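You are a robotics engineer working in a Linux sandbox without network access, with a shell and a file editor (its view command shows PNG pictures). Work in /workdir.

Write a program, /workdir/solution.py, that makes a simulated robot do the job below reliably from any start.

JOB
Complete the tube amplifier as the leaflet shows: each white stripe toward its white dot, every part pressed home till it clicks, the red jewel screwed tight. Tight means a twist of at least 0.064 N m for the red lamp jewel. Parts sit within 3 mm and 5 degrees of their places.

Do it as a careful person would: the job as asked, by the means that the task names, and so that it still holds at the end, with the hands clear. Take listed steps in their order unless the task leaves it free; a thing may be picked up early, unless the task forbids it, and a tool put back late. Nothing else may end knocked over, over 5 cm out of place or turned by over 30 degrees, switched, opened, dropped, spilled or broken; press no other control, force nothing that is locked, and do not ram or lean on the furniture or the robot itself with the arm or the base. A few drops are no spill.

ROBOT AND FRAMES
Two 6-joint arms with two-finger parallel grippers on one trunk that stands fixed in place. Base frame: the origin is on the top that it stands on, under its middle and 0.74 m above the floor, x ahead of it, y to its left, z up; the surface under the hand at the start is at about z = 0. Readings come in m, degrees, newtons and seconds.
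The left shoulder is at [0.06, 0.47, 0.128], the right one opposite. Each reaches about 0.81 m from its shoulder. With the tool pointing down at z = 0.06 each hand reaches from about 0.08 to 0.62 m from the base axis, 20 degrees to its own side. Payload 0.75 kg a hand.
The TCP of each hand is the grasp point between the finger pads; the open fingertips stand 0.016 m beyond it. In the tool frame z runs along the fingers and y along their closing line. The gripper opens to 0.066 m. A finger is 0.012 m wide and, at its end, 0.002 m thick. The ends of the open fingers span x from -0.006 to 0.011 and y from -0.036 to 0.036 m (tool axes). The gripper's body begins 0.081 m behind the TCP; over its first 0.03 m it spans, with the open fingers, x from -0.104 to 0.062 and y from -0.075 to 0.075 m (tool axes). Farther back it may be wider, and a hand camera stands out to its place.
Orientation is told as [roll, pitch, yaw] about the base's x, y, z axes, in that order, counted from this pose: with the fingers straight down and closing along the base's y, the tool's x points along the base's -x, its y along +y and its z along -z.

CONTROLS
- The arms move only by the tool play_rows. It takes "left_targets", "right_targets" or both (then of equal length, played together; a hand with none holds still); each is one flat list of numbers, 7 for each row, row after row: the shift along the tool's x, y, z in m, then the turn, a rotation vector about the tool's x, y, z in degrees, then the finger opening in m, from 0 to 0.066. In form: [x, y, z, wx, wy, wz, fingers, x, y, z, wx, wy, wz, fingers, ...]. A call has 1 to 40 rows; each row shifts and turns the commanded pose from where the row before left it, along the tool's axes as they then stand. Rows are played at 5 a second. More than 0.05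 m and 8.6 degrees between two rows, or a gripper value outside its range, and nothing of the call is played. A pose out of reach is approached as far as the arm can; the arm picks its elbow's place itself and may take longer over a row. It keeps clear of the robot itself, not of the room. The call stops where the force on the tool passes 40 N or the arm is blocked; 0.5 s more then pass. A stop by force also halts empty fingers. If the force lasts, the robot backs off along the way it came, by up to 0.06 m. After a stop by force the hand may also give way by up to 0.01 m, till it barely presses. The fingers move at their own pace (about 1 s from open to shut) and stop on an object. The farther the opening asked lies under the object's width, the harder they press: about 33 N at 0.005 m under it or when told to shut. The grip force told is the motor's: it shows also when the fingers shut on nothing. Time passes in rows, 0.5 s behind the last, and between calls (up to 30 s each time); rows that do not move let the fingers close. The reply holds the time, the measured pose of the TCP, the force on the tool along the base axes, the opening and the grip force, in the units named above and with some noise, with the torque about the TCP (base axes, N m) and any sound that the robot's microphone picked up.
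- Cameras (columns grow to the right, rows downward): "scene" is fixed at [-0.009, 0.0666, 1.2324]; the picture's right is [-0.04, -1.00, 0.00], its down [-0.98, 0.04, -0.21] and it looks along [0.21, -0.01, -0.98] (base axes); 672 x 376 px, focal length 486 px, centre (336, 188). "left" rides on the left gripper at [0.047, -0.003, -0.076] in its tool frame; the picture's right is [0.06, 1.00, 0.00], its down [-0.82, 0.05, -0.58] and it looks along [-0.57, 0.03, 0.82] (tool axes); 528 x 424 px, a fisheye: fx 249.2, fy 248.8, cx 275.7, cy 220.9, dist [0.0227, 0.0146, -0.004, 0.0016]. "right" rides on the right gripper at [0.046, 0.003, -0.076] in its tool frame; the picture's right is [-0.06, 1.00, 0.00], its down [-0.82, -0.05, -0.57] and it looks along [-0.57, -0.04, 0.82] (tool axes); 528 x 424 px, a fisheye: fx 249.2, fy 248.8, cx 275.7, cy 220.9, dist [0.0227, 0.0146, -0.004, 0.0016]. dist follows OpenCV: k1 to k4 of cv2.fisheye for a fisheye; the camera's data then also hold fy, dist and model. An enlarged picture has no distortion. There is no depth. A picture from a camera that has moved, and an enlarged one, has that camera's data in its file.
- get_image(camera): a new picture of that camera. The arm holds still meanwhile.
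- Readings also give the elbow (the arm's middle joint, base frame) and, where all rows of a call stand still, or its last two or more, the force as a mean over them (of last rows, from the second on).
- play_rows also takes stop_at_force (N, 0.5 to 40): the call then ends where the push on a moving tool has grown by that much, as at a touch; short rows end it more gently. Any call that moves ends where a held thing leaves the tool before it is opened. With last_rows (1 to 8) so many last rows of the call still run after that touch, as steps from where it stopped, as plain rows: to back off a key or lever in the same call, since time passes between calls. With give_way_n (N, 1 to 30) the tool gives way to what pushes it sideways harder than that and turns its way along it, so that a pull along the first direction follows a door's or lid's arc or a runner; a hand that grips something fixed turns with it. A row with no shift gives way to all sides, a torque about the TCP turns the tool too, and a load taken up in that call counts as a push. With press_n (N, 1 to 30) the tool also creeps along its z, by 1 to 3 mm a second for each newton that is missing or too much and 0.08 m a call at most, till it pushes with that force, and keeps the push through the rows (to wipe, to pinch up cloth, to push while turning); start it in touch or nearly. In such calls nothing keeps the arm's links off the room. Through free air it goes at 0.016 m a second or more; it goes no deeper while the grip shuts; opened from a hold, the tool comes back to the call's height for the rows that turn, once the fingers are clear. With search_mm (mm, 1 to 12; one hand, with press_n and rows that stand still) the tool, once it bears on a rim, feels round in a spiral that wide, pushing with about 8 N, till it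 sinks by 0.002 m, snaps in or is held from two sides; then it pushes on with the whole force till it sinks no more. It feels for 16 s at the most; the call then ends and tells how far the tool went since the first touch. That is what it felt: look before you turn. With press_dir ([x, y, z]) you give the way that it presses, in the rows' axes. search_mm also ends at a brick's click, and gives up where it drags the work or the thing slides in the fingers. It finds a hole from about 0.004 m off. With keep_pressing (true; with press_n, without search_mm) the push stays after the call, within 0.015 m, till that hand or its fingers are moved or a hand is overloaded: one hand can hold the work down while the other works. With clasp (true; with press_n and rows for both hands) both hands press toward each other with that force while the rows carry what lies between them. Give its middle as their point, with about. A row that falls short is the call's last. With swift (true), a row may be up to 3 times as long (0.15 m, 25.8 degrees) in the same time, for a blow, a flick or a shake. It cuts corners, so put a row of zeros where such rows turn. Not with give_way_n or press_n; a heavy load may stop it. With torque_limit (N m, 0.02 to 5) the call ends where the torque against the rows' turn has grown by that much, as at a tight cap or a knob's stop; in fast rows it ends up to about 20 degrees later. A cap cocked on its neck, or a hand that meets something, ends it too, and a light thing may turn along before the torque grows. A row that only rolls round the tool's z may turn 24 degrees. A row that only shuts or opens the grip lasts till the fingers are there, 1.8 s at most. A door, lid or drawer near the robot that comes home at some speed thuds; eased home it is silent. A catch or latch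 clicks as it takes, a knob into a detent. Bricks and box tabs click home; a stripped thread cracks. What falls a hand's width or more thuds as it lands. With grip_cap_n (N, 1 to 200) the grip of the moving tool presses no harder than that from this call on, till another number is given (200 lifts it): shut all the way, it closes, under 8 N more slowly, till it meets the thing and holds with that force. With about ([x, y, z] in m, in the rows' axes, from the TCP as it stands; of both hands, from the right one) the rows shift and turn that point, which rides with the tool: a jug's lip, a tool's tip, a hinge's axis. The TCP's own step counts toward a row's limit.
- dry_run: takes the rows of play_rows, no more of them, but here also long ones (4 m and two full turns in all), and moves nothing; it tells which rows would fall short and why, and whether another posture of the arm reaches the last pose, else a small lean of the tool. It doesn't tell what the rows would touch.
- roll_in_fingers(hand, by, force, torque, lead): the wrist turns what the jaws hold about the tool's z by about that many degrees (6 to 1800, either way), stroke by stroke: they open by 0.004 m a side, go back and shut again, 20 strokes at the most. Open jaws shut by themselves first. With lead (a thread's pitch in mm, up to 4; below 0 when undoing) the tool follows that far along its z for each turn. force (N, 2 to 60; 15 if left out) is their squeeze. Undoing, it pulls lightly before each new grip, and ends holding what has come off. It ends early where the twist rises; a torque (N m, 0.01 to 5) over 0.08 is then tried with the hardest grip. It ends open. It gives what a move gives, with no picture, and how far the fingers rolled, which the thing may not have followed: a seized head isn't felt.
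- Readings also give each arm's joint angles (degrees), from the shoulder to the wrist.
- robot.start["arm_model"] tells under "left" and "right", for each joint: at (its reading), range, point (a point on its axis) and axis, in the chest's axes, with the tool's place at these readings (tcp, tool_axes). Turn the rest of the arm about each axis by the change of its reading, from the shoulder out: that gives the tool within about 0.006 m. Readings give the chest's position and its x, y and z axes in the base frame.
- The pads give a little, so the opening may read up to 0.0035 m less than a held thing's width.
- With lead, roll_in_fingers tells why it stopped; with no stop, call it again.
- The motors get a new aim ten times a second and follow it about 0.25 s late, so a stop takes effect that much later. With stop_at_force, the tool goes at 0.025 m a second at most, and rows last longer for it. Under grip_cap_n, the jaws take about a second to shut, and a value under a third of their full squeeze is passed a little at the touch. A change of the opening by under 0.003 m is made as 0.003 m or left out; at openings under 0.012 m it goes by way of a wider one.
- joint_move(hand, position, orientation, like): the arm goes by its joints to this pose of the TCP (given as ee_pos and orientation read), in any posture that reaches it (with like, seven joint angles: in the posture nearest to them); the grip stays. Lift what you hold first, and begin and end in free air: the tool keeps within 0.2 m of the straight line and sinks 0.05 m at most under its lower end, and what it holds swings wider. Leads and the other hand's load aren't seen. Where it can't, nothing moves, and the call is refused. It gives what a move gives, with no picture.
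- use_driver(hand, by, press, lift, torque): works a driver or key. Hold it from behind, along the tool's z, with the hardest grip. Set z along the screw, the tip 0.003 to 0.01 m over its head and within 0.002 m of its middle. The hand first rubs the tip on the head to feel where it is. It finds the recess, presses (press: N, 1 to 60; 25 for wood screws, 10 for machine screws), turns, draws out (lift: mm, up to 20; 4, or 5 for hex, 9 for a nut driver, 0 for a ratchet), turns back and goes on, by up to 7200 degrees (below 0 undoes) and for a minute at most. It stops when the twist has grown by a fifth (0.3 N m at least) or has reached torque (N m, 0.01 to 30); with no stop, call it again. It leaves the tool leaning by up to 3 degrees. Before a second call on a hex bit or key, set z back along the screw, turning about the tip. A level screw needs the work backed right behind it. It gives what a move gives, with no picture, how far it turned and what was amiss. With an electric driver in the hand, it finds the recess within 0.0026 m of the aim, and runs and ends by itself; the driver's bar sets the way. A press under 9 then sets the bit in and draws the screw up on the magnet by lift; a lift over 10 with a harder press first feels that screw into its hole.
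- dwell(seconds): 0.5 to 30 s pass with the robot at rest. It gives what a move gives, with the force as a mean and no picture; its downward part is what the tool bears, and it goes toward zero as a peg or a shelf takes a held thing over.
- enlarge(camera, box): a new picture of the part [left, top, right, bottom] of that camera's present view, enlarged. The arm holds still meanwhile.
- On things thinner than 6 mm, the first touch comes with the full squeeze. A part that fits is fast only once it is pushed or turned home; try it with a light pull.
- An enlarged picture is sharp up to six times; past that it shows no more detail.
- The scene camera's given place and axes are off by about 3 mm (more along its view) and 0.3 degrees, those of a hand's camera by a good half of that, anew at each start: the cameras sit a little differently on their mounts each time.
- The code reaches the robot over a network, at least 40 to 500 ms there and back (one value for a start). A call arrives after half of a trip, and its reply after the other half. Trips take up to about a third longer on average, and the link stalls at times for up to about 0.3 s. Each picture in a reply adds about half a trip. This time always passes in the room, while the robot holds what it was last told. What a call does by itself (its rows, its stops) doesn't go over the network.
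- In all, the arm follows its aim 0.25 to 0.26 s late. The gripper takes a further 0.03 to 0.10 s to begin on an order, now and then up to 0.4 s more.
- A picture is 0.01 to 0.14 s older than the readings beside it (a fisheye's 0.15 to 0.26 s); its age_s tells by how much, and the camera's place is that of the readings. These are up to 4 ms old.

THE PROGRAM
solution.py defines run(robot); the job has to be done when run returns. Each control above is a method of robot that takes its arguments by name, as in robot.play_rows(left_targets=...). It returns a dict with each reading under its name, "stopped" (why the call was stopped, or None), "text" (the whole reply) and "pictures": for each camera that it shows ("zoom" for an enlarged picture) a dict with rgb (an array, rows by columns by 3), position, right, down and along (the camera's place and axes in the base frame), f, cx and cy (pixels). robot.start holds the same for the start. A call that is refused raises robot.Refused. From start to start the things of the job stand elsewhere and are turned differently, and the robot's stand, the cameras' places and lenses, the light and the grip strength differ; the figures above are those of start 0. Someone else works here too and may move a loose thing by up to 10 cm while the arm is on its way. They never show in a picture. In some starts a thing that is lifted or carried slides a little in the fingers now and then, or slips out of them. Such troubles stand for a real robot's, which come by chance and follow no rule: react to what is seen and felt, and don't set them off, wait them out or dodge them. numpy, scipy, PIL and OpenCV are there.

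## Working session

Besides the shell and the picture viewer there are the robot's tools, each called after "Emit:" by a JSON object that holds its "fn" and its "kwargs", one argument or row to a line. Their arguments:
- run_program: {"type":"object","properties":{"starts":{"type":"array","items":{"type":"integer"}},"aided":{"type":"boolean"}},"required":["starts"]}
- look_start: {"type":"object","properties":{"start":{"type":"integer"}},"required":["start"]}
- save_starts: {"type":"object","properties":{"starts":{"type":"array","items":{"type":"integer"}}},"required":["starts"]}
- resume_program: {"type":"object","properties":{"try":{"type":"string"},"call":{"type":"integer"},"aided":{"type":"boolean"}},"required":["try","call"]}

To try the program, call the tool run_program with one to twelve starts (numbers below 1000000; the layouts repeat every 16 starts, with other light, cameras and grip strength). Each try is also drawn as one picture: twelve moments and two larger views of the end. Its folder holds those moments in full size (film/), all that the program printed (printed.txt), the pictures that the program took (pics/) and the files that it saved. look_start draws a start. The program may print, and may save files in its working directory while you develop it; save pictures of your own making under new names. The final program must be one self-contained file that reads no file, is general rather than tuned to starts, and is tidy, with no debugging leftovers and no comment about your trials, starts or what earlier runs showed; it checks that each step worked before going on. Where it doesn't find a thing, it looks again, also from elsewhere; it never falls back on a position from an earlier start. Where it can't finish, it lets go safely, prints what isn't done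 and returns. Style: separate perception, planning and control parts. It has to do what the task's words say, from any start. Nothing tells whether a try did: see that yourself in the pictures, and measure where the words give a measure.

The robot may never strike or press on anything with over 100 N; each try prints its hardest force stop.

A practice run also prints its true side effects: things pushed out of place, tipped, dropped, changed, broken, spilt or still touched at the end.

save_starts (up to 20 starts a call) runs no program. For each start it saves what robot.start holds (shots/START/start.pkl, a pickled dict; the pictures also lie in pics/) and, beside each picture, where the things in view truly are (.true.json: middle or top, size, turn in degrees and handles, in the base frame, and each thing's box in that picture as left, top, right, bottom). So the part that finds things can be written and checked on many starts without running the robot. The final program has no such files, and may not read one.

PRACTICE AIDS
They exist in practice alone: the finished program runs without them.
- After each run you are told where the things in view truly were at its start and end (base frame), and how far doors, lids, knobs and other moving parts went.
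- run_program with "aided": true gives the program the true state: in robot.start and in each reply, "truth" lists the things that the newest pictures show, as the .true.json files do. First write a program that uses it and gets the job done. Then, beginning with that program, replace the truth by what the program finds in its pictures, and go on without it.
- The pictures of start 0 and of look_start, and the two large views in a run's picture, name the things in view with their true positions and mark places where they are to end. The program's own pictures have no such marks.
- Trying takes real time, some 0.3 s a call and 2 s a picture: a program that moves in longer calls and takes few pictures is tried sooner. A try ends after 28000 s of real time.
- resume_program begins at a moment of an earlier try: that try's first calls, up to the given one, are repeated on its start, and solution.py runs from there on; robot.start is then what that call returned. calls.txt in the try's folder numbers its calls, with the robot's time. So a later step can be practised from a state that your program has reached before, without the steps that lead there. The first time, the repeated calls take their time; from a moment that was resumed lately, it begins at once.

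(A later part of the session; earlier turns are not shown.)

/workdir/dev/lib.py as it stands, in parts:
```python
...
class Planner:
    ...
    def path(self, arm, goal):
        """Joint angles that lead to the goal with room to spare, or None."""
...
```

```bash
cd /workdir; cat src/s5_parts.py src/s5c_obstacles.py | head -340
```

```text
# ======================================================================================
# Perception: the pose of one part
# ======================================================================================

def spread_along(line, spacing):
    """Evenly spaced points on a line of (height, radius) pairs, with its direction there."""
    points, directions = [], []
    for a, b in zip(line, line[1:]):
        count = max(1, round(length(b - a) / spacing))
        points.append(a + (b - a) * (np.arange(count)[:, None] + 0.5) / count)
        directions.append(np.tile(unit(b - a), (count, 1)))
    return np.concatenate(points), np.concatenate(directions)


@cache
def edge_samples(kind, spacing):
    outline = [np.concatenate(x) for x in zip(*(spread_along(o, spacing) for o in kind.outlines))]
    rims = [circle(UP * z, r, round(2 * np.pi * r / spacing / 1.3)) for z, r in kind.rims]
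    points, normals = (np.concatenate(x) for x in zip(*rims))
    return *outline, points, np.cross(UP, normals)


@cache
def dome_samples(kind, spacing):
    """Points on the folds of a part's dome, their directions, and the normals below and above them."""
    dome, found = kind.outlines[-1], []
    slopes = np.r_[unit(np.diff(dome, axis=0)), [[0, -1]]]
    for (z, r), below, above in zip(dome[1:], slopes, slopes[1:]):
        points, out = circle(UP * z, r, round(2 * np.pi * r / spacing))
        found.append([points, np.cross(UP, out), *(out * dz - UP * dr for dz, dr in (below, above))])
    return [np.concatenate(x) for x in zip(*found)]


def part_edges(kind, pose, eye, spacing=2 * MM):
    """Points on the part's edges that show from the eye, with the edges' directions."""
    outline, slope, rim_points, rim_directions = edge_samples(kind, spacing)
    eye = transform(inverse(pose), eye)
    (z, r), (dz, dr) = outline.T, slope.T
    cosine = (r + dr / dz * (eye[2] - z)) / (np.hypot(eye[0], eye[1]) + 1e-9)
    grazed = np.abs(cosine) < 0.97
    z, r, dz, dr, swing = z[grazed], r[grazed], dz[grazed], dr[grazed], np.arccos(cosine[grazed])
    points, directions = [rim_points], [rim_directions]
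    if kind.domed:
        folds, along, below, above = dome_samples(kind, spacing)
        on_skyline = dot(below, eye - folds) * dot(above, eye - folds) < 0
        in_front = dot(np.cross(rim_directions, UP), unit(eye - rim_points)) > -0.25
        points, directions = [rim_points[in_front], folds[on_skyline]], [rim_directions[in_front], along[on_skyline]]
    for side in (1, -1):
        out = level_directions(np.arctan2(eye[1], eye[0]) + side * swing)
        points.append(out * r[:, None] + UP * z[:, None])
        directions.append(unit(np.cross(out * dz[:, None] - UP * dr[:, None], points[-1] - eye)))
    points, directions = np.concatenate(points), np.concatenate(directions)
    shown = ~hidden(kind.opaque, points, eye, -0.05 * MM)
    shown &= np.abs(dot(directions, unit(points - eye))) < 0.9
    return transform(pose, points[shown]), directions[shown] @ axes(pose).T


def edge_profiles(kind, pose, views, offsets, drift=np.zeros(3)):
    """For the part's edge points in all views: their place, their normal, the picture's edge strength at
    offsets along that normal, the size of a pixel there, and the view's slack, which `drift` takes up."""
    found = []
    for view in views:
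        points, directions = part_edges(kind, shifted(pose, view.slack * drift), view.eye)
        pixels = view.project(points)
        shown = view.shows(pixels) & ~hidden(view.blinds, points, view.eye, 0.5 * MM)
        points, directions, pixels = points[shown], directions[shown], pixels[shown]
        normals = unit(np.cross(directions, points - view.eye))
        across = (view.project(points + 1e-4 * normals) - pixels) * 1e4
        along = view.project(points + 1e-4 * directions) - pixels
        if len(points):
            strength = view.edge_strength(pixels[:, None] + across[:, None] * offsets[:, None], along[:, None])
            found.append((points, normals, strength, 1 / length(across), np.full((len(points), 1), view.slack)))
    return [np.concatenate(x) for x in zip(*found)] if found else None


def doubt(rotation, turns, shifts):
    """A covariance from spreads in degrees and millimetres about and along the rotation's axes."""
    root = np.kron(np.eye(2), rotation) * np.r_[rad(turns), np.multiply(shifts, MM)]
    return root @ root.T


ANY_POSE = doubt(np.eye(3), [17] * 3, [10] * 3)


def fit_part(kind, pose, views, reach=4 * MM, doubts=ANY_POSE):
    """Move a part's pose till its edges lie on those of the pictures. The roll is kept.

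    `doubts` is the covariance of the given pose: turn about the part's middle, then shift.
    """
    hold, moved = block_diag(np.linalg.inv(doubts), np.eye(3)), np.zeros(9)
    for width in np.geomspace(reach / 2, 0.25 * MM, 5):
        offsets = np.linspace(-2.5, 2.5, 41) * max(width, 0.5 * MM)
        profiles = edge_profiles(kind, pose, views, offsets, moved[6:])
        if profiles is None:
            break
        points, normals, strength, pixel, slack = profiles
        middle, axis = transform(pose, kind.middle), pointing(pose)
        slopes = np.c_[np.cross(points - middle, normals), normals, normals * slack]
        slopes[:, :3] -= np.outer(slopes[:, :3] @ axis, axis)
        strength, step = np.maximum(strength, 0) ** 2, np.zeros(9)
        spread = np.hypot(width, pixel)
        for _ in range(6):
            near = np.exp(-0.5 * ((offsets - (slopes @ step)[:, None]) / spread[:, None]) ** 2)
            votes = strength * near
            total = votes.sum(1)
            weight = total / (total + 0.02 * near.sum(1) + 1e-9) / (4 * spread) ** 2
            gaps = votes @ offsets / (total + 1e-9)
            step = np.linalg.solve(slopes.T @ (slopes * weight[:, None]) + hold,
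                                   slopes.T @ (weight * gaps) - hold @ moved)
        step[:3] -= axis * (step[:3] @ axis)
        pose, moved = nudged(pose, step[:6], middle), moved + step
    return pose


def as_seen_in(view, kind, pose):
    """The pose fitted to one view alone, so that the error of its camera's place drops out."""
    spread = max(view.slack, 0.7 * MM)
    return fit_part(kind, pose, [view.taken_as_exact()], 2 * spread, doubt(np.eye(3), [0.7] * 3, [spread / MM] * 3))


def edge_score(kind, pose, views):
    """The share of the part's edges that the pictures bear out. Its sides or its ends alone will not do."""
    offsets = np.linspace(-0.6, 0.6, 9) * MM
    profiles = [edge_profiles(kind, as_seen_in(view, kind, pose) if view.slack else pose, [view], offsets)
                for view in views]
    if not any(profiles):
        return 0.0
    normals, strength = [np.concatenate(x) for x in zip(*filter(None, profiles))][1:3]
    matches, at_ends = strength.max(1), np.abs(normals @ pointing(pose)) > 0.5
    weakest = min(matches[group].mean() for group in (at_ends, ~at_ends) if group.mean() > 0.2)
    return min(matches.sum() / (len(matches) + 25), weakest + 0.15)


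# For each tint, the ranges of red over green, of blue over green and of its brightness against the ground.
TINTS = {"blue": [(0.1, 1.05), (1.2, 9), (0.1, 9)], "red": [(2.7, 99), (0.1, 9), (0.1, 9)],
         "black": [(0.85, 1.7), (0.45, 1.15), (0.01, 0.55)], "brown": [(1.5, 2.6), (0.1, 0.9), (0.3, 0.8)],
         "cream": [(0.9, 1.25), (0.75, 1.1), (1.0, 9)], "dusky": [(0.9, 1.27), (0.77, 1.1), (0.3, 0.88)],
         "grey": [(0.9, 1.25), (0.75, 1.1), (0.6, 1.8)]}


def surface_colour(kind, pose, stretch, view):
    """The median colour of a stretch of the part's surface, or None if it hardly shows."""
    eye = transform(inverse(pose), view.eye)
    z, r = spread_along(stretch, 2 * MM)[0].T
    out = level_directions(np.arctan2(eye[1], eye[0]) + np.linspace(-0.6, 0.6, 7))
    points = (out[:, None] * (r[:, None] + 0.1 * MM) + UP * (z[:, None] + 0.1 * MM)).reshape(-1, 3)
    points = transform(pose, points[~hidden(kind.opaque, points, eye, -0.1 * MM)])
    pixels = view.project(points[~hidden(view.blinds, points, view.eye)])
    pixels = pixels[view.shows(pixels)]
    return np.median(sample(view.rgb, pixels), 0) + 1 if len(pixels) > 3 else None


def tint_score(kind, pose, views, rough=False):
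    """How well the colours at this pose suit the kind, from 0.3 to 1. For a rough pose, only the
    kind's first tint counts."""
    around, misfit = circle(transform(pose, kind.middle), kind.height / 2 + 0.015, 32)[0], 0.0
    grounds = [np.median(sample(view.rgb, view.project(around)).mean(1)) + 1 for view in views]
    for tint, stretch in list(kind.tints.items())[:1 if rough else None]:
        colours = [surface_colour(kind, pose, stretch, view) for view in views]
        shades = [[c[0] / c[1], c[2] / c[1], c.mean() / ground] for c, ground in zip(colours, grounds) if c is not None]
        shade = np.median(shades, 0) if shades else None
        misfit += np.sum(np.log(shade / np.clip(shade, *np.transpose(TINTS[tint]))) ** 2) if shades else 0.025
    return 0.3 + 0.7 * np.exp(-misfit / 0.2 ** 2)


def end_for_end(kind, pose):
    return pose @ frame(rot_x(np.pi), UP * kind.height)


def slid_into_place(kind, pose, views, reach):
    """The pose slid along the part's axis to where the edges across it match best."""
    offsets = np.arange(-reach, reach + 1e-6, 0.4 * MM)
    profiles = edge_profiles(kind, pose, views, offsets)
    if profiles is None:
        return pose
    normals, strength = profiles[1:3]
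    columns = np.round((np.outer(normals @ pointing(pose), offsets) + reach) / (0.4 * MM)).astype(int)
    votes = np.take_along_axis(np.maximum(strength, 0), np.minimum(columns, len(offsets) - 1), 1).sum(0)
    return shifted(pose, pointing(pose) * offsets[np.argmax(np.convolve(votes, np.ones(3), "same"))])


def shape_score(kind, pose, views):
    """How well the pictures bear out a part's shape at this pose. A knob's pointer tells its top."""
    score = edge_score(kind, pose, views)
    if kind is KNOB:
        evidence, seen = stripe_evidence(kind, pose, views)
        score *= 1 + 0.4 * (min(evidence.max(), 0.6) - 0.3) * min(seen.max(), 1)
    return score


def fit_score(kind, pose, views):
    """How well shape and colours suit a part that rests on the table at this pose."""
    return shape_score(kind, pose, views) * tint_score(kind, pose, views)


def surprise(kind, pose, expected, doubts):
    """The squared distance of a pose from the expected one, counted in spreads. Ends are not told apart."""
    axis = pointing(pose) * np.sign(pointing(pose) @ pointing(expected))
    step = np.r_[np.cross(pointing(expected), axis), transform(pose, kind.middle) - transform(expected, kind.middle)]
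    return step @ np.linalg.solve(doubts, step)


def best_fit(kind, poses, views, reach, doubts=ANY_POSE, score=fit_score):
    """The best of the fits from several guesses, as (score, pose). The first guess is the likeliest."""
    fits = [fit_part(kind, pose, views, reach, doubts) for pose in poses]
    slid = [slid_into_place(kind, pose, views, 2 * reach) for pose in fits]
    fits += [fit_part(kind, b, views, 2 * MM, doubts) for a, b in zip(fits, slid) if pose_gap(a, b)[0] > 1 * MM]
    return max(((score(kind, pose, views), pose) for pose in fits),
               key=lambda fit: fit[0] - 0.1 * np.log1p(surprise(kind, fit[1], poses[0], doubts) / 8))


ROLLS = rad(np.arange(0, 360, 1.5))


def line_tones(kind, pose, line, view):
    """For every roll and for points on a line along the part: the logarithms of the colours in five
    columns (the outer two lie beside a stripe), and how squarely the points face the view."""
    (z, r), (dz, dr) = (x.T for x in spread_along(line, length(line[1] - line[0]) / 9))
    out = level_directions(ROLLS[:, None, None] + np.array([-2.4, -0.8, 0, 0.8, 2.4]) * MM / r[:, None])
    points = transform(pose, (out * r[:, None, None] + UP * z[:, None, None]).reshape(-1, 3)).reshape(out.shape)
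    pixels, middles = view.project(points), points[:, :, 2]
    normals = (out[:, :, 2] * dz[:, None] - UP * dr[:, None]) @ axes(pose).T
    facing = dot(normals, unit(view.eye - middles)) * view.shows(pixels[:, :, 2])
    facing *= ~hidden(view.blinds, middles.reshape(-1, 3), view.eye).reshape(facing.shape)
    return np.log(sample(view.rgb, pixels) + 20.0), facing


def stripe_on_dark(kind, pose, view):
    """For every roll: how much a stripe there outshines its sides, and how well the place shows."""
    tones, facing = line_tones(kind, pose, kind.stripe, view)
    tones, weights = tones.mean(-1), np.clip(facing - 0.15, 0, 0.5)
    contrast = tones[..., 1:4].mean(-1) - 0.7 * tones[..., ::4].max(-1) - 0.3 * tones[..., ::4].min(-1)
    return (contrast * weights).sum(1) / (weights.sum(1) + 0.05), 2 * weights.mean(1)


def stripe_on_glass(kind, pose, view):
    """The same for clear glass, where anything may show beside the stripe. Unlike a glint, the stripe
    is even, and just a shade lighter than the base under it."""
    tones, facing = line_tones(kind, pose, kind.stripe, view)
    base, base_facing = line_tones(kind, pose, kind.tints["cream"], view)
    colour = tones[:, :, 1:4].mean((1, 2), keepdims=True)
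    differences = np.mean((tones - colour) ** 2, -1)
    sides = np.minimum(np.sqrt(differences[..., ::4]), 0.5).mean(1).min(1)
    lighter = (colour - base[:, :, 1:4]).mean((1, 2, 3))
    misfit = np.sqrt(differences[..., 1:4].mean((1, 2))) + np.maximum(np.abs(lighter - 0.24) - 0.07, 0)
    seen = np.clip(8 * np.minimum(facing.min(1), base_facing.mean(1)) - 3.7, 0, 1)
    return sides / (misfit + 0.02) / 7 * (seen > 0), seen


def stripe_evidence(kind, pose, views):
    """For every roll: how much speaks for the white stripe being there, and how well it showed."""
    total, seen = np.zeros(len(ROLLS)), np.zeros(len(ROLLS))
    for view in views:
        evidence, weight = (stripe_on_glass if kind is SMALL_TUBE else stripe_on_dark)(kind, pose, view)
        total, seen = total + evidence * weight, seen + weight
    return total / (seen + 0.15), seen


def find_stripe(kind, pose, view):
    """The stripe's roll from the pose's x axis, how clearly it showed, and how well each roll showed."""
    evidence, seen = stripe_evidence(kind, as_seen_in(view, kind, pose), [view])
    best = np.argmax(evidence)
    near = np.arange(best - 6, best + 7)
    peak = np.maximum(evidence[near % len(ROLLS)] - 0.4 * evidence[best], 1e-9)
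    return peak @ near / peak.sum() * ROLLS[1], evidence[best], seen


# ======================================================================================
# Perception: whatever else stands on the table
# ======================================================================================

def stereo_points(first, second):
    """Surface points from two wide views that were taken side by side."""
    baseline = second.eye - first.eye
    across = unit(baseline)
    ahead = first.rays(first.size * [0.5, 0.3])
    down = unit(np.cross(ahead, across))
    camera, focal = np.stack([across, down, np.cross(across, down)], 1), 220.0
    flat = np.stack(np.meshgrid(np.arange(-300, 230), np.arange(-110, 130), [focal]), -1)[:, :, 0] / focal
    rays = flat @ camera.T
    pixels = [view.project(view.eye + rays) for view in (first, second)]
    images = [sample(view.rgb, at) for view, at in zip((first, second), pixels)]
    matcher = cv2.StereoSGBM_create(minDisparity=0, numDisparities=80, blockSize=5, P1=400, P2=2400,
                                    uniquenessRatio=15, speckleWindowSize=150, speckleRange=1, disp12MaxDiff=1)
    disparity = matcher.compute(*images) / 16
    texture = cv2.blur(np.abs(cv2.Sobel(cv2.blur(images[0][..., 1], (3, 3)), cv2.CV_32F, 1, 0)), (7, 7))
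    usable = (disparity > 1) & (texture > 7) & first.shows(pixels[0]) & second.shows(pixels[1])
    spans = rays[usable] * (focal * length(baseline) / disparity[usable])[:, None]
    return first.eye + spans[length(spans) < 0.5]


VOXEL, ROOM_CORNER, ROOM_SHAPE = 0.01, np.array([-0.36, -0.75, 0.0]), (80, 150, 24)
LEAFLET_WIDTH, LEAFLET_HEIGHT = 0.44, 0.33


def filled_voxels(first, second):
    """Which voxels of the room hold a surface, as one pair of views tells."""
    cells = np.floor((stereo_points(first, second) - ROOM_CORNER) / VOXEL).astype(int)
    counts = np.zeros(ROOM_SHAPE, np.int32)
    np.add.at(counts, tuple(cells[np.all((cells >= 0) & (cells < ROOM_SHAPE), 1)].T), 1)
    return counts >= 4


def body_round(points):
    """A convex body for a thing that stands on the table. A tall and flat one is the leaning leaflet,
    which reaches higher and farther out than the cameras saw."""
    flat = points
    for tolerance in (0.03, 0.015, 0.015):
        middle = flat.mean(0)
        normal = np.linalg.svd(flat - middle, full_matrices=False)[2][2]
        flat = points[np.abs((points - middle) @ normal) < tolerance]
    if points[:, 2].max() < LEAFLET_HEIGHT / 2 or len(flat) < 0.7 * len(points) or abs(normal[2]) > 0.7:
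        return Solid.around(np.r_[points, points * [1, 1, 0]])
    across = unit(np.cross(normal, UP))
    across *= np.sign(across @ middle)
    lean, sides = np.cross(across, normal), (flat - middle) @ across
    corners = np.array([middle + across * side + lean * (height - middle[2]) / lean[2] + normal * thickness
                        for side in (sides.min() - VOXEL / 2, max(sides.max(), sides.min() + LEAFLET_WIDTH) + VOXEL / 2)
                        for height in (0.0, LEAFLET_HEIGHT) for thickness in (-0.003, 0.003)])
    return Solid(np.r_[corners, corners * [1, 1, 0]])


def find_obstacles(votes, known):
    """Bodies round the large things that the voxels' votes show, apart from the known solids. What
    stands behind the board is kept apart from what stands beside it."""
    centres = (grid(*map(np.arange, ROOM_SHAPE)) + 0.5) * VOXEL + ROOM_CORNER
    backed = (votes > 0) & (ndimage.maximum_filter(votes, 3) > 1)
    other = backed.ravel() & (centres[:, 2] > 0.05) & ~within(BOARD_AREA + [[-0.02, 0], [0.02, 0]], centres)
    other[other] = np.min([solid.distance(centres[other]) for solid in known], 0) > 0.015
    behind, clusters = centres[:, 0] > BOARD_AREA[1, 0] + 0.02, []
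    for side in (behind, ~behind):
        labels, count = ndimage.label((other & side).reshape(ROOM_SHAPE), np.ones((3, 3, 3)))
        clusters += [centres[labels.ravel() == label] for label in range(1, count + 1)]
    return [body_round(points) for points in clusters if np.sum(points[:, 2] > 0.06) > 40]
```

Emit:
{"fn": "run_program", "kwargs": {
  "starts": [160,161,162,163,164,165,166]
}}

```text
start 160: the program ran to its end; ended at 2376 s after 1672 calls; force stops 0; side effects: none; picture: runs/028_start160/film.png
truly, at the start (base frame, m): amplifier chassis middle [0.347, 0.13, 0.069], turned -90.0 degrees; small tube middle [0.173, 0.185, 0.01], turned 176.0 degrees; small tube middle [0.423, -0.124, 0.019], turned 173.0 degrees; small tube middle [0.39, -0.264, 0.019], turned -166.0 degrees; blue capacitor middle [0.167, 0.306, 0.016], turned 72.0 degrees; blue capacitor middle [0.213, 0.445, 0.025], turned -9.0 degrees; brown rectifier tube middle [0.196, 0.585, 0.017], turned 96.0 degrees; black power tube middle [0.335, 0.375, 0.058], turned -113.0 degrees; black power tube middle [0.398, 0.461, 0.024], turned -62.0 degrees; black power tube middle [0.375, 0.527, 0.025], turned 114.0 degrees; black power tube middle [0.287, 0.508, 0.024], turned -22.0 degrees; tube shield middle [0.171, -0.059, 0.013], turned -14.0 degrees; tube shield middle [0.3, -0.185, 0.04], turned -78.0 degrees; tube shield middle [0.251, -0.204, 0.022], turned -39.0 degrees; pointer knob middle [0.163, -0.112, 0.01], turned 112.0 degrees; pointer knob middle [0.094, -0.193, 0.01], turned 91.0 degrees
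truly, at the end (base frame, m): amplifier chassis middle [0.347, 0.13, 0.069], turned -90.0 degrees; small tube middle [0.278, 0.17, 0.087], turned -89.0 degrees; small tube middle [0.278, 0.278, 0.087], turned -91.0 degrees; small tube middle [0.278, 0.224, 0.087], turned -91.0 degrees; blue capacitor middle [0.417, 0.118, 0.092], turned -42.0 degrees; blue capacitor middle [0.417, 0.064, 0.092], turned 94.0 degrees; brown rectifier tube middle [0.343, -0.007, 0.111], turned -90.0 degrees; black power tube middle [0.343, 0.272, 0.104], turned -88.0 degrees; black power tube middle [0.343, 0.206, 0.104], turned -89.0 degrees; black power tube middle [0.343, 0.14, 0.104], turned -89.0 degrees; black power tube middle [0.343, 0.074, 0.104], turned -90.0 degrees; tube shield middle [0.278, 0.224, 0.088], turned -175.0 degrees; tube shield middle [0.278, 0.278, 0.088], turned 156.0 degrees; tube shield middle [0.278, 0.17, 0.088], turned -156.0 degrees; pointer knob middle [0.281, 0.116, 0.067], turned -90.0 degrees; pointer knob middle [0.281, 0.07, 0.067], turned -91.0 degrees
black power tube 4: the black power tube does not sit right
The amplifier is complete.

start 161: the program ran to its end; ended at 2242 s after 1611 calls; force stops 0; side effects: none; picture: runs/028_start161/film.png
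truly, at the start (base frame, m): amplifier chassis middle [0.347, 0.13, 0.069], turned -90.0 degrees; small tube middle [0.154, -0.001, 0.01], turned 29.0 degrees; small tube middle [0.461, -0.264, 0.019], turned 165.0 degrees; small tube middle [0.176, -0.305, 0.01], turned -159.0 degrees; blue capacitor middle [0.145, 0.293, 0.016], turned -52.0 degrees; blue capacitor middle [0.383, 0.465, 0.025], turned 167.0 degrees; brown rectifier tube middle [0.46, 0.472, 0.026], turned -72.0 degrees; black power tube middle [0.335, 0.375, 0.058], turned -113.0 degrees; black power tube middle [0.51, 0.38, 0.015], turned 176.0 degrees; black power tube middle [0.404, 0.519, 0.024], turned -93.0 degrees; black power tube middle [0.523, 0.142, 0.015], turned -177.0 degrees; tube shield middle [0.197, 0.064, 0.022], turned 139.0 degrees; tube shield middle [0.3, -0.185, 0.04], turned -78.0 degrees; tube shield middle [0.149, -0.262, 0.013], turned 94.0 degrees; pointer knob middle [0.131, -0.123, 0.01], turned -88.0 degrees; pointer knob middle [0.419, -0.155, 0.019], turned -22.0 degrees
truly, at the end (base frame, m): amplifier chassis middle [0.347, 0.13, 0.069], turned -90.0 degrees; small tube middle [0.278, 0.224, 0.087], turned -89.0 degrees; small tube middle [0.278, 0.278, 0.087], turned -88.0 degrees; small tube middle [0.278, 0.17, 0.087], turned -89.0 degrees; blue capacitor middle [0.417, 0.118, 0.092], turned 110.0 degrees; blue capacitor middle [0.417, 0.064, 0.092], turned -44.0 degrees; brown rectifier tube middle [0.343, -0.007, 0.111], turned -91.0 degrees; black power tube middle [0.343, 0.272, 0.104], turned -89.0 degrees; black power tube middle [0.343, 0.206, 0.104], turned -87.0 degrees; black power tube middle [0.343, 0.14, 0.104], turned -90.0 degrees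; black power tube middle [0.343, 0.074, 0.104], turned -90.0 degrees; tube shield middle [0.278, 0.224, 0.088], turned -145.0 degrees; tube shield middle [0.278, 0.278, 0.088], turned -27.0 degrees; tube shield middle [0.278, 0.17, 0.088], turned -123.0 degrees; pointer knob middle [0.281, 0.116, 0.067], turned -92.0 degrees; pointer knob middle [0.281, 0.07, 0.067], turned -90.0 degrees
blue capacitor 2: the blue capacitor did not go into its seat
The amplifier is complete.

start 162: the program ran to its end; ended at 2465 s after 1599 calls; force stops 0; side effects: none; picture: runs/028_start162/film.png
truly, at the start (base frame, m): amplifier chassis middle [0.347, 0.03, 0.069], turned -90.0 degrees; small tube middle [0.139, -0.239, 0.01], turned 180.0 degrees; small tube middle [0.264, -0.382, 0.019], turned -93.0 degrees; small tube middle [0.189, -0.422, 0.01], turned -85.0 degrees; blue capacitor middle [0.174, 0.138, 0.02], turned 127.0 degrees; blue capacitor middle [0.41, 0.42, 0.025], turned -3.0 degrees; brown rectifier tube middle [0.293, 0.396, 0.026], turned -178.0 degrees; black power tube middle [0.335, 0.275, 0.058], turned -113.0 degrees; black power tube middle [0.384, 0.348, 0.024], turned 7.0 degrees; black power tube middle [0.52, 0.216, 0.015], turned -46.0 degrees; black power tube middle [0.146, 0.326, 0.015], turned 108.0 degrees; tube shield middle [0.18, 0.037, 0.018], turned -30.0 degrees; tube shield middle [0.3, -0.285, 0.04], turned -78.0 degrees; tube shield middle [0.467, -0.358, 0.022], turned 133.0 degrees; pointer knob middle [0.146, -0.141, 0.01], turned 123.0 degrees; pointer knob middle [0.4, -0.279, 0.019], turned -78.0 degrees
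truly, at the end (base frame, m): amplifier chassis middle [0.347, 0.03, 0.069], turned -90.0 degrees; small tube middle [0.278, 0.124, 0.087], turned -89.0 degrees; blue capacitor middle [0.417, 0.018, 0.092], turned 13.0 degrees; blue capacitor middle [0.417, -0.036, 0.092], turned 146.0 degrees; brown rectifier tube middle [0.343, -0.107, 0.111], turned -91.0 degrees; black power tube middle [0.343, 0.172, 0.104], turned -88.0 degrees; black power tube middle [0.343, 0.106, 0.104], turned -89.0 degrees; black power tube middle [0.343, 0.04, 0.104], turned -90.0 degrees; black power tube middle [0.343, -0.026, 0.104], turned -91.0 degrees; tube shield middle [0.278, 0.124, 0.088], turned -151.0 degrees; tube shield middle [0.278, 0.178, 0.088], turned 16.0 degrees; tube shield middle [0.278, 0.07, 0.088], turned -125.0 degrees; pointer knob middle [0.281, 0.016, 0.067], turned -92.0 degrees; pointer knob middle [0.281, -0.03, 0.067], turned -88.0 degrees; pointer knob middle [0.281, -0.076, 0.067], turned -91.0 degrees; red lamp jewel middle [0.275, -0.128, 0.068], turned 90.0 degrees
small tube 2: the small tube is not where it was seen
The amplifier is complete.

start 163: the program ran to its end; ended at 2260 s after 1560 calls; force stops 0; side effects: none; picture: runs/028_start163/film.png
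truly, at the start (base frame, m): amplifier chassis middle [0.347, -0.07, 0.069], turned -90.0 degrees; small tube middle [0.165, -0.194, 0.01], turned 64.0 degrees; small tube middle [0.457, -0.434, 0.019], turned -95.0 degrees; small tube middle [0.209, -0.533, 0.01], turned 43.0 degrees; blue capacitor middle [0.197, 0.17, 0.025], turned 57.0 degrees; blue capacitor middle [0.245, 0.245, 0.045], turned -97.0 degrees; brown rectifier tube middle [0.142, 0.307, 0.017], turned -140.0 degrees; black power tube middle [0.335, 0.175, 0.058], turned -113.0 degrees; black power tube middle [0.4, 0.324, 0.024], turned -91.0 degrees; black power tube middle [0.313, 0.279, 0.025], turned -137.0 degrees; black power tube middle [0.228, 0.433, 0.015], turned -104.0 degrees; tube shield middle [0.179, -0.042, 0.019], turned 82.0 degrees; tube shield middle [0.3, -0.385, 0.04], turned -78.0 degrees; tube shield middle [0.276, -0.432, 0.022], turned 154.0 degrees; pointer knob middle [0.127, -0.268, 0.01], turned -34.0 degrees; pointer knob middle [0.581, -0.145, 0.01], turned -45.0 degrees
truly, at the end (base frame, m): amplifier chassis middle [0.347, -0.07, 0.069], turned -90.0 degrees; small tube middle [0.278, 0.078, 0.087], turned -90.0 degrees; small tube middle [0.278, 0.024, 0.087], turned -89.0 degrees; small tube middle [0.278, -0.03, 0.087], turned -89.0 degrees; blue capacitor middle [0.417, -0.082, 0.092], turned 139.0 degrees; blue capacitor middle [0.417, -0.136, 0.092], turned 151.0 degrees; brown rectifier tube middle [0.343, -0.207, 0.111], turned -91.0 degrees; black power tube middle [0.343, 0.072, 0.104], turned -89.0 degrees; black power tube middle [0.343, -0.06, 0.104], turned -90.0 degrees; black power tube middle [0.343, 0.006, 0.104], turned -90.0 degrees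; black power tube middle [0.343, -0.126, 0.104], turned -90.0 degrees; tube shield middle [0.278, -0.03, 0.088], turned 41.0 degrees; tube shield middle [0.278, 0.078, 0.088], turned -77.0 degrees; tube shield middle [0.278, 0.024, 0.088], turned -173.0 degrees; pointer knob middle [0.281, -0.084, 0.067], turned -89.0 degrees; pointer knob middle [0.281, -0.176, 0.067], turned -88.0 degrees
The amplifier is complete.

start 164: the program ran to its end; ended at 2653 s after 1712 calls; force stops 0; side effects: none; picture: runs/028_start164/film.png
truly, at the start (base frame, m): amplifier chassis middle [0.347, 0.13, 0.069], turned -90.0 degrees; small tube middle [0.197, 0.127, 0.019], turned 25.0 degrees; small tube middle [0.208, -0.343, 0.01], turned 7.0 degrees; small tube middle [0.466, -0.254, 0.019], turned 142.0 degrees; blue capacitor middle [0.231, 0.346, 0.025], turned 73.0 degrees; blue capacitor middle [0.459, 0.453, 0.025], turned 100.0 degrees; brown rectifier tube middle [0.517, 0.292, 0.017], turned -137.0 degrees; black power tube middle [0.335, 0.375, 0.058], turned -113.0 degrees; black power tube middle [0.527, 0.37, 0.015], turned -31.0 degrees; black power tube middle [0.409, 0.444, 0.024], turned 18.0 degrees; black power tube middle [0.56, 0.193, 0.015], turned -84.0 degrees; tube shield middle [0.155, -0.131, 0.013], turned 76.0 degrees; tube shield middle [0.3, -0.185, 0.04], turned -78.0 degrees; tube shield middle [0.319, -0.244, 0.022], turned -87.0 degrees; pointer knob middle [0.384, -0.135, 0.019], turned -61.0 degrees; pointer knob middle [0.152, -0.291, 0.01], turned 70.0 degrees
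truly, at the end (base frame, m): amplifier chassis middle [0.347, 0.13, 0.069], turned -90.0 degrees; small tube middle [0.278, 0.224, 0.087], turned -89.0 degrees; small tube middle [0.278, 0.17, 0.087], turned -89.0 degrees; small tube middle [0.278, 0.278, 0.087], turned -91.0 degrees; blue capacitor middle [0.417, 0.064, 0.092], turned -124.0 degrees; blue capacitor middle [0.417, 0.118, 0.092], turned -47.0 degrees; brown rectifier tube middle [0.343, -0.007, 0.111], turned -91.0 degrees; black power tube middle [0.343, 0.272, 0.104], turned -89.0 degrees; black power tube middle [0.343, 0.206, 0.104], turned -89.0 degrees; black power tube middle [0.343, 0.14, 0.104], turned -89.0 degrees; black power tube middle [0.343, 0.074, 0.104], turned -90.0 degrees; tube shield middle [0.278, 0.224, 0.088], turned -123.0 degrees; tube shield middle [0.278, 0.278, 0.088], turned 34.0 degrees; tube shield middle [0.278, 0.17, 0.088], turned 176.0 degrees; pointer knob middle [0.281, 0.116, 0.067], turned -90.0 degrees; pointer knob middle [0.281, 0.024, 0.067], turned -89.0 degrees
blue capacitor 2: the blue capacitor slipped out of the fingers
pointer knob 2: the pointer knob is not where it was seen
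pointer knob 3: the pointer knob does not sit right
The amplifier is complete.

start 165: the program ran to its end; ended at 2196 s after 1490 calls; force stops 0; side effects: none; picture: runs/028_start165/film.png
truly, at the start (base frame, m): amplifier chassis middle [0.347, 0.03, 0.069], turned -90.0 degrees; small tube middle [0.261, -0.174, 0.019], turned 63.0 degrees; small tube middle [0.235, -0.447, 0.01], turned 145.0 degrees; small tube middle [0.293, -0.342, 0.019], turned 144.0 degrees; blue capacitor middle [0.119, 0.211, 0.016], turned -44.0 degrees; blue capacitor middle [0.422, 0.372, 0.025], turned 48.0 degrees; brown rectifier tube middle [0.263, 0.376, 0.027], turned -92.0 degrees; black power tube middle [0.335, 0.275, 0.058], turned -113.0 degrees; black power tube middle [0.508, 0.108, 0.02], turned 43.0 degrees; black power tube middle [0.137, 0.29, 0.015], turned -149.0 degrees; black power tube middle [0.527, 0.274, 0.015], turned 87.0 degrees; tube shield middle [0.122, -0.027, 0.013], turned 149.0 degrees; tube shield middle [0.3, -0.285, 0.04], turned -78.0 degrees; tube shield middle [0.454, -0.358, 0.022], turned -55.0 degrees; pointer knob middle [0.105, -0.11, 0.01], turned 113.0 degrees; pointer knob middle [0.404, -0.259, 0.019], turned 165.0 degrees
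truly, at the end (base frame, m): amplifier chassis middle [0.347, 0.03, 0.069], turned -90.0 degrees; small tube middle [0.278, 0.124, 0.087], turned -89.0 degrees; small tube middle [0.278, 0.178, 0.087], turned -89.0 degrees; blue capacitor middle [0.417, 0.018, 0.092], turned 88.0 degrees; blue capacitor middle [0.417, -0.036, 0.092], turned 41.0 degrees; brown rectifier tube middle [0.343, -0.107, 0.111], turned -91.0 degrees; black power tube middle [0.343, 0.172, 0.104], turned -89.0 degrees; black power tube middle [0.343, -0.026, 0.104], turned -90.0 degrees; black power tube middle [0.343, 0.106, 0.104], turned -89.0 degrees; black power tube middle [0.343, 0.04, 0.104], turned -89.0 degrees; tube shield middle [0.278, 0.07, 0.088], turned -109.0 degrees; tube shield middle [0.278, 0.178, 0.088], turned 107.0 degrees; tube shield middle [0.278, 0.124, 0.088], turned -180.0 degrees; pointer knob middle [0.281, -0.03, 0.067], turned -89.0 degrees; pointer knob middle [0.281, -0.076, 0.067], turned -90.0 degrees; pointer knob middle [0.281, 0.016, 0.067], turned -91.0 degrees
The amplifier is complete.

start 166: the program ran to its end; ended at 2498 s after 1768 calls; force stops 0; side effects: none; picture: runs/028_start166/film.png
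truly, at the start (base frame, m): amplifier chassis middle [0.344, 0.031, 0.069], turned -90.0 degrees; small tube middle [0.211, -0.187, 0.019], turned -46.0 degrees; small tube middle [0.139, -0.346, 0.01], turned -147.0 degrees; small tube middle [0.416, -0.382, 0.019], turned 53.0 degrees; blue capacitor middle [0.165, 0.246, 0.016], turned 41.0 degrees; blue capacitor middle [0.388, 0.36, 0.025], turned 118.0 degrees; brown rectifier tube middle [0.173, 0.342, 0.023], turned -131.0 degrees; black power tube middle [0.332, 0.276, 0.058], turned -113.0 degrees; black power tube middle [0.289, 0.389, 0.024], turned -179.0 degrees; black power tube middle [0.446, 0.325, 0.024], turned -103.0 degrees; black power tube middle [0.535, 0.023, 0.015], turned -164.0 degrees; tube shield middle [0.19, -0.005, 0.022], turned -101.0 degrees; tube shield middle [0.298, -0.284, 0.04], turned -78.0 degrees; tube shield middle [0.417, -0.243, 0.022], turned -10.0 degrees; pointer knob middle [0.219, -0.256, 0.019], turned -50.0 degrees; pointer knob middle [0.184, -0.348, 0.015], turned 130.0 degrees
truly, at the end (base frame, m): amplifier chassis middle [0.344, 0.03, 0.069], turned -90.0 degrees; small tube middle [0.275, 0.124, 0.087], turned -90.0 degrees; small tube middle [0.275, 0.07, 0.087], turned -89.0 degrees; small tube middle [0.275, 0.178, 0.087], turned -89.0 degrees; blue capacitor middle [0.414, 0.018, 0.092], turned 126.0 degrees; blue capacitor middle [0.414, -0.036, 0.092], turned -77.0 degrees; brown rectifier tube middle [0.34, -0.107, 0.111], turned -91.0 degrees; black power tube middle [0.34, 0.172, 0.104], turned -89.0 degrees; black power tube middle [0.34, 0.04, 0.104], turned -90.0 degrees; black power tube middle [0.34, 0.106, 0.104], turned -89.0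 degrees; black power tube middle [0.34, -0.026, 0.104], turned -90.0 degrees; tube shield middle [0.275, 0.124, 0.088], turned 171.0 degrees; tube shield middle [0.275, 0.178, 0.088], turned -25.0 degrees; tube shield middle [0.275, 0.07, 0.088], turned -144.0 degrees; pointer knob middle [0.278, 0.016, 0.067], turned -91.0 degrees; pointer knob middle [0.278, -0.076, 0.067], turned -90.0 degrees
small tube 3: the small tube came loose again
small tube 3: the small tube did not click home
small tube 3: the small tube is not where it was seen
small tube 3: no small tube was seen where a hand can take it
The amplifier is complete.
```

```bash
cd /workdir; ls runs/028_start166 runs/028_start166/film; ls runs/028_start166/pics | tail -8; tail -15 runs/028_start166/calls.txt | cut -c1-250
```

```text
runs/028_start166:
calls.txt
film
film.png
pics
printed.txt
solution.py

runs/028_start166/film:
00_0s.png
01_50s.png
02_129s.png
03_200s.png
04_345s.png
05_648s.png
06_812s.png
07_1117s.png
08_1378s.png
09_1696s.png
10_2319s.png
11_2498s.png
971_zoom.json
971_zoom.png
975_zoom.json
975_zoom.png
989_zoom.json
989_zoom.png
991_zoom.json
991_zoom.png
1754 2473.1 s play_rows
1755 2474.0 s play_rows
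1756 2475.4 s play_rows
1757 2477.6 s play_rows
1758 2478.6 s play_rows
1759 2479.5 s play_rows
1760 2481.3 s play_rows
1761 2482.7 s play_rows
1762 2483.9 s dwell
1763 2484.0 s enlarge
1764 2485.2 s dwell
1765 2485.3 s enlarge
1766 2494.4 s play_rows
1767 2495.2 s joint_move
1768 2498.1 s play_rows
```

View /workdir/runs/028_start166/film.png

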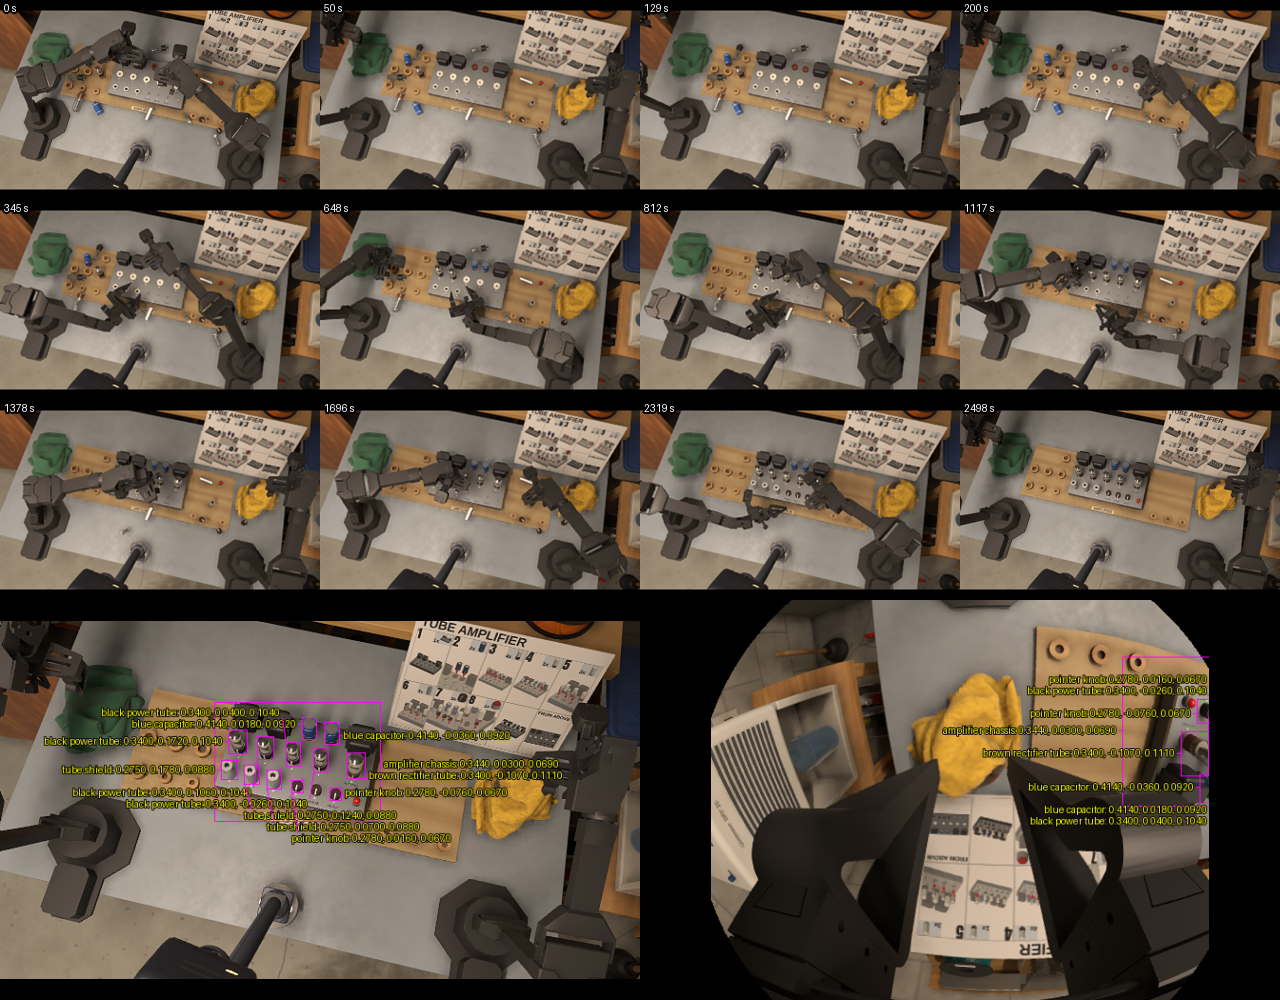

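```bash
cd /workdir; cat > dev/ends.py <<'EOF'
import sys, glob, os, cv2, numpy as np
rows=[]
for d in sorted(glob.glob(f'/workdir/runs/{sys.argv[1]}_start*')):
    pics=sorted(glob.glob(d+'/pics/*_zoom.png'), key=lambda p:int(os.path.basename(p).split('_')[0]))
    film=cv2.imread(sorted(glob.glob(d+'/film/*.png'))[-1])
    red=(film[...,2].astype(int)>150)&(film[...,1]<60)&(film[...,0]<60)
    h,w=film.shape[:2]
    ims=[cv2.resize(cv2.imread(p),(250,250),interpolation=cv2.INTER_AREA) for p in pics[-2:]]
    crop=film[int(h*.18):int(h*.68), int(w*.22):int(w*.78)]
    ims.append(cv2.resize(crop,(500,250),interpolation=cv2.INTER_CUBIC))
    row=np.hstack(ims); cv2.putText(row,d[-3:],(5,20),0,0.7,(0,255,255),2); rows.append(row)
if len(rows)%2: rows.append(rows[0]*0)
cv2.imwrite('/workdir/pics/ends.png', np.vstack([np.hstack(rows[i:i+2]) for i in range(0,len(rows),2)]))
EOF
python3 dev/ends.py 028
```

```text
(no output)
```

View /workdir/pics/ends.png

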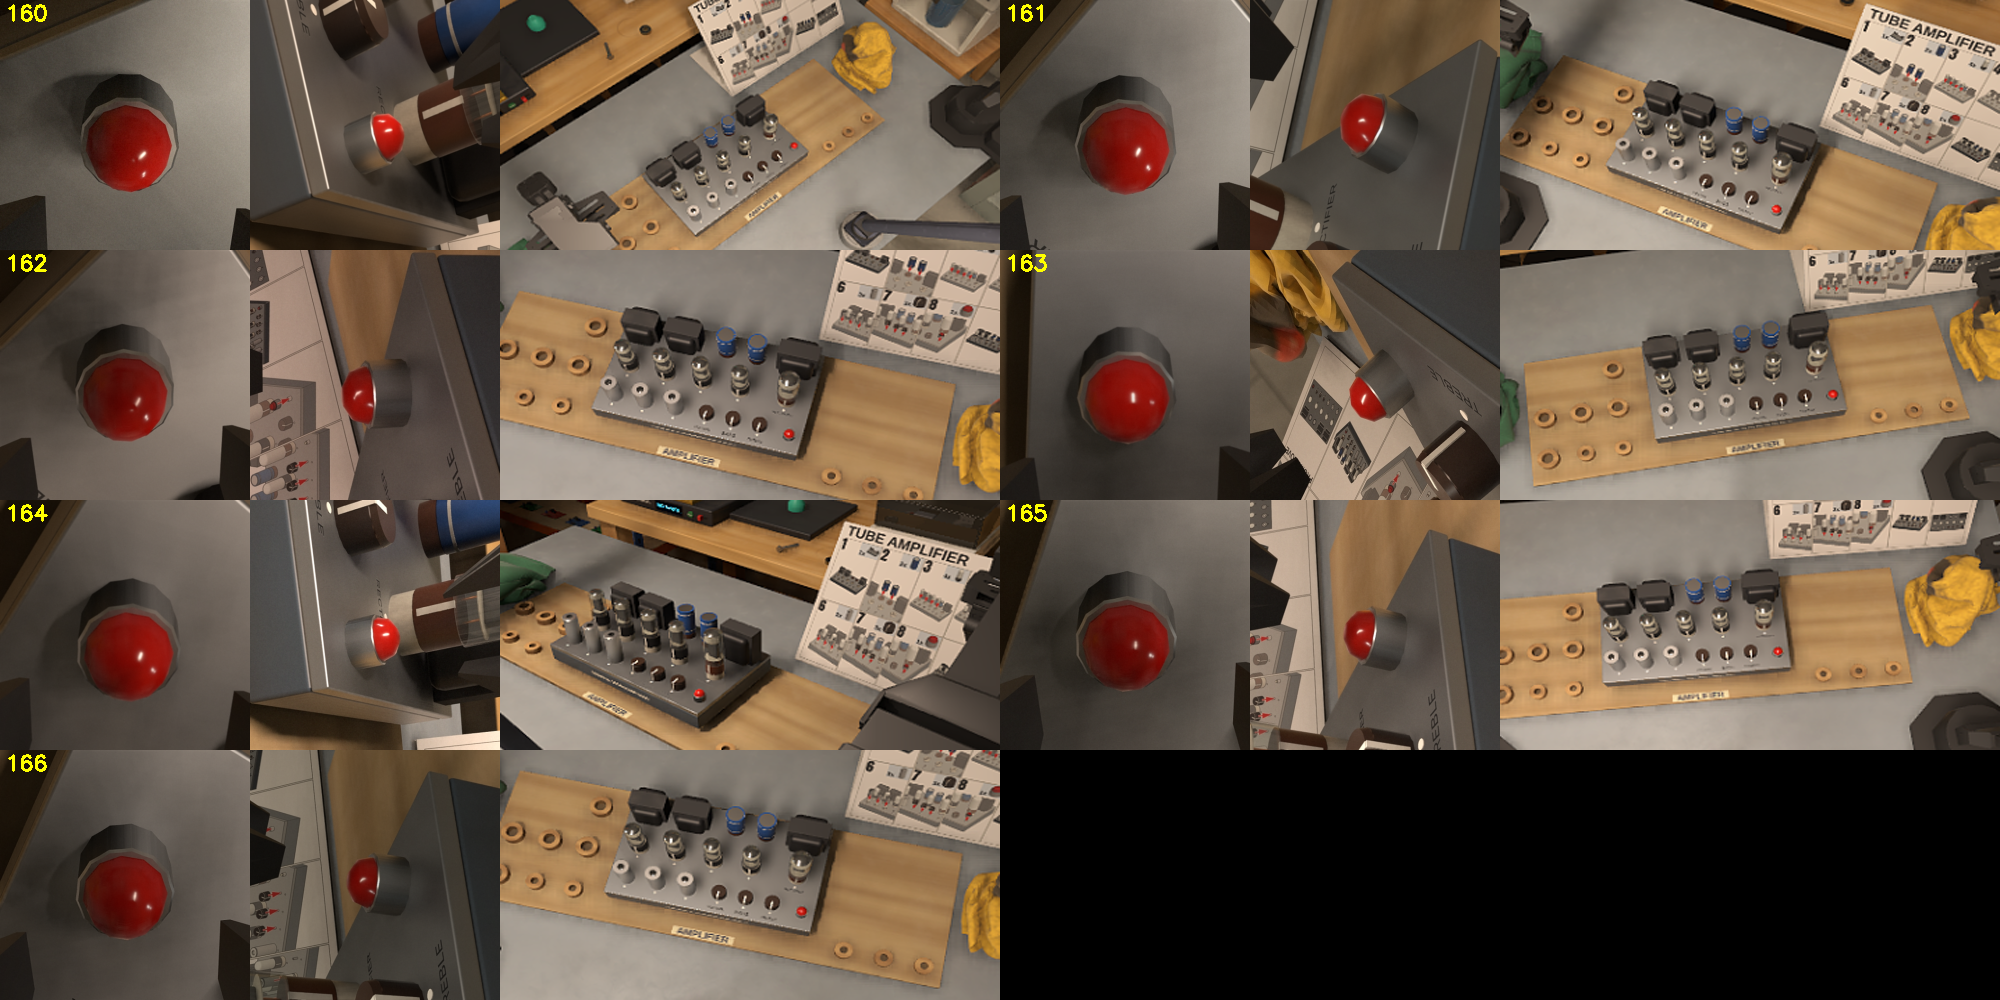

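```bash
cd /workdir; grep -ci crack runs/02[5-7]_*/log.txt | grep -v ":0"; grep -n -i "torque" runs/027_start156/log.txt | tail -24 | cut -c1-330
```

```text
1669:    #1487 t2051.4 r play16 p[-69.4 -155.8 79.7] F[0.1, 0.1, 0.8] T[0.03, -0.04, -0.18] gap 19.5/19 stopped in row 4 (right hand): the torque grew by the amount asked; the commanded pose is now the measured one
1676:    #1493 t2058.3 r play16 p[-70.6 -156.6 77.6] F[1.4, 0.0, -0.6] T[0.02, 0.04, -0.14] gap 19.5/17 stopped in row 4 (right hand): the torque grew by the amount asked; the commanded pose is now the measured one
1684:    #1500 t2066.0 r play16 p[-70.8 -156.9 79.8] F[0.0, 0.9, 1.3] T[-0.04, -0.05, -0.19] gap 19.5/19 stopped in row 4 (right hand): the torque grew by the amount asked; the commanded pose is now the measured one
1690:    #1505 t2072.1 r play16 p[-71.1 -157.0 79.3] F[-0.4, -0.9, -0.7] T[0.1, -0.05, -0.21] gap 19.5/19 stopped in row 4 (right hand): the torque grew by the amount asked; the commanded pose is now the measured one
```

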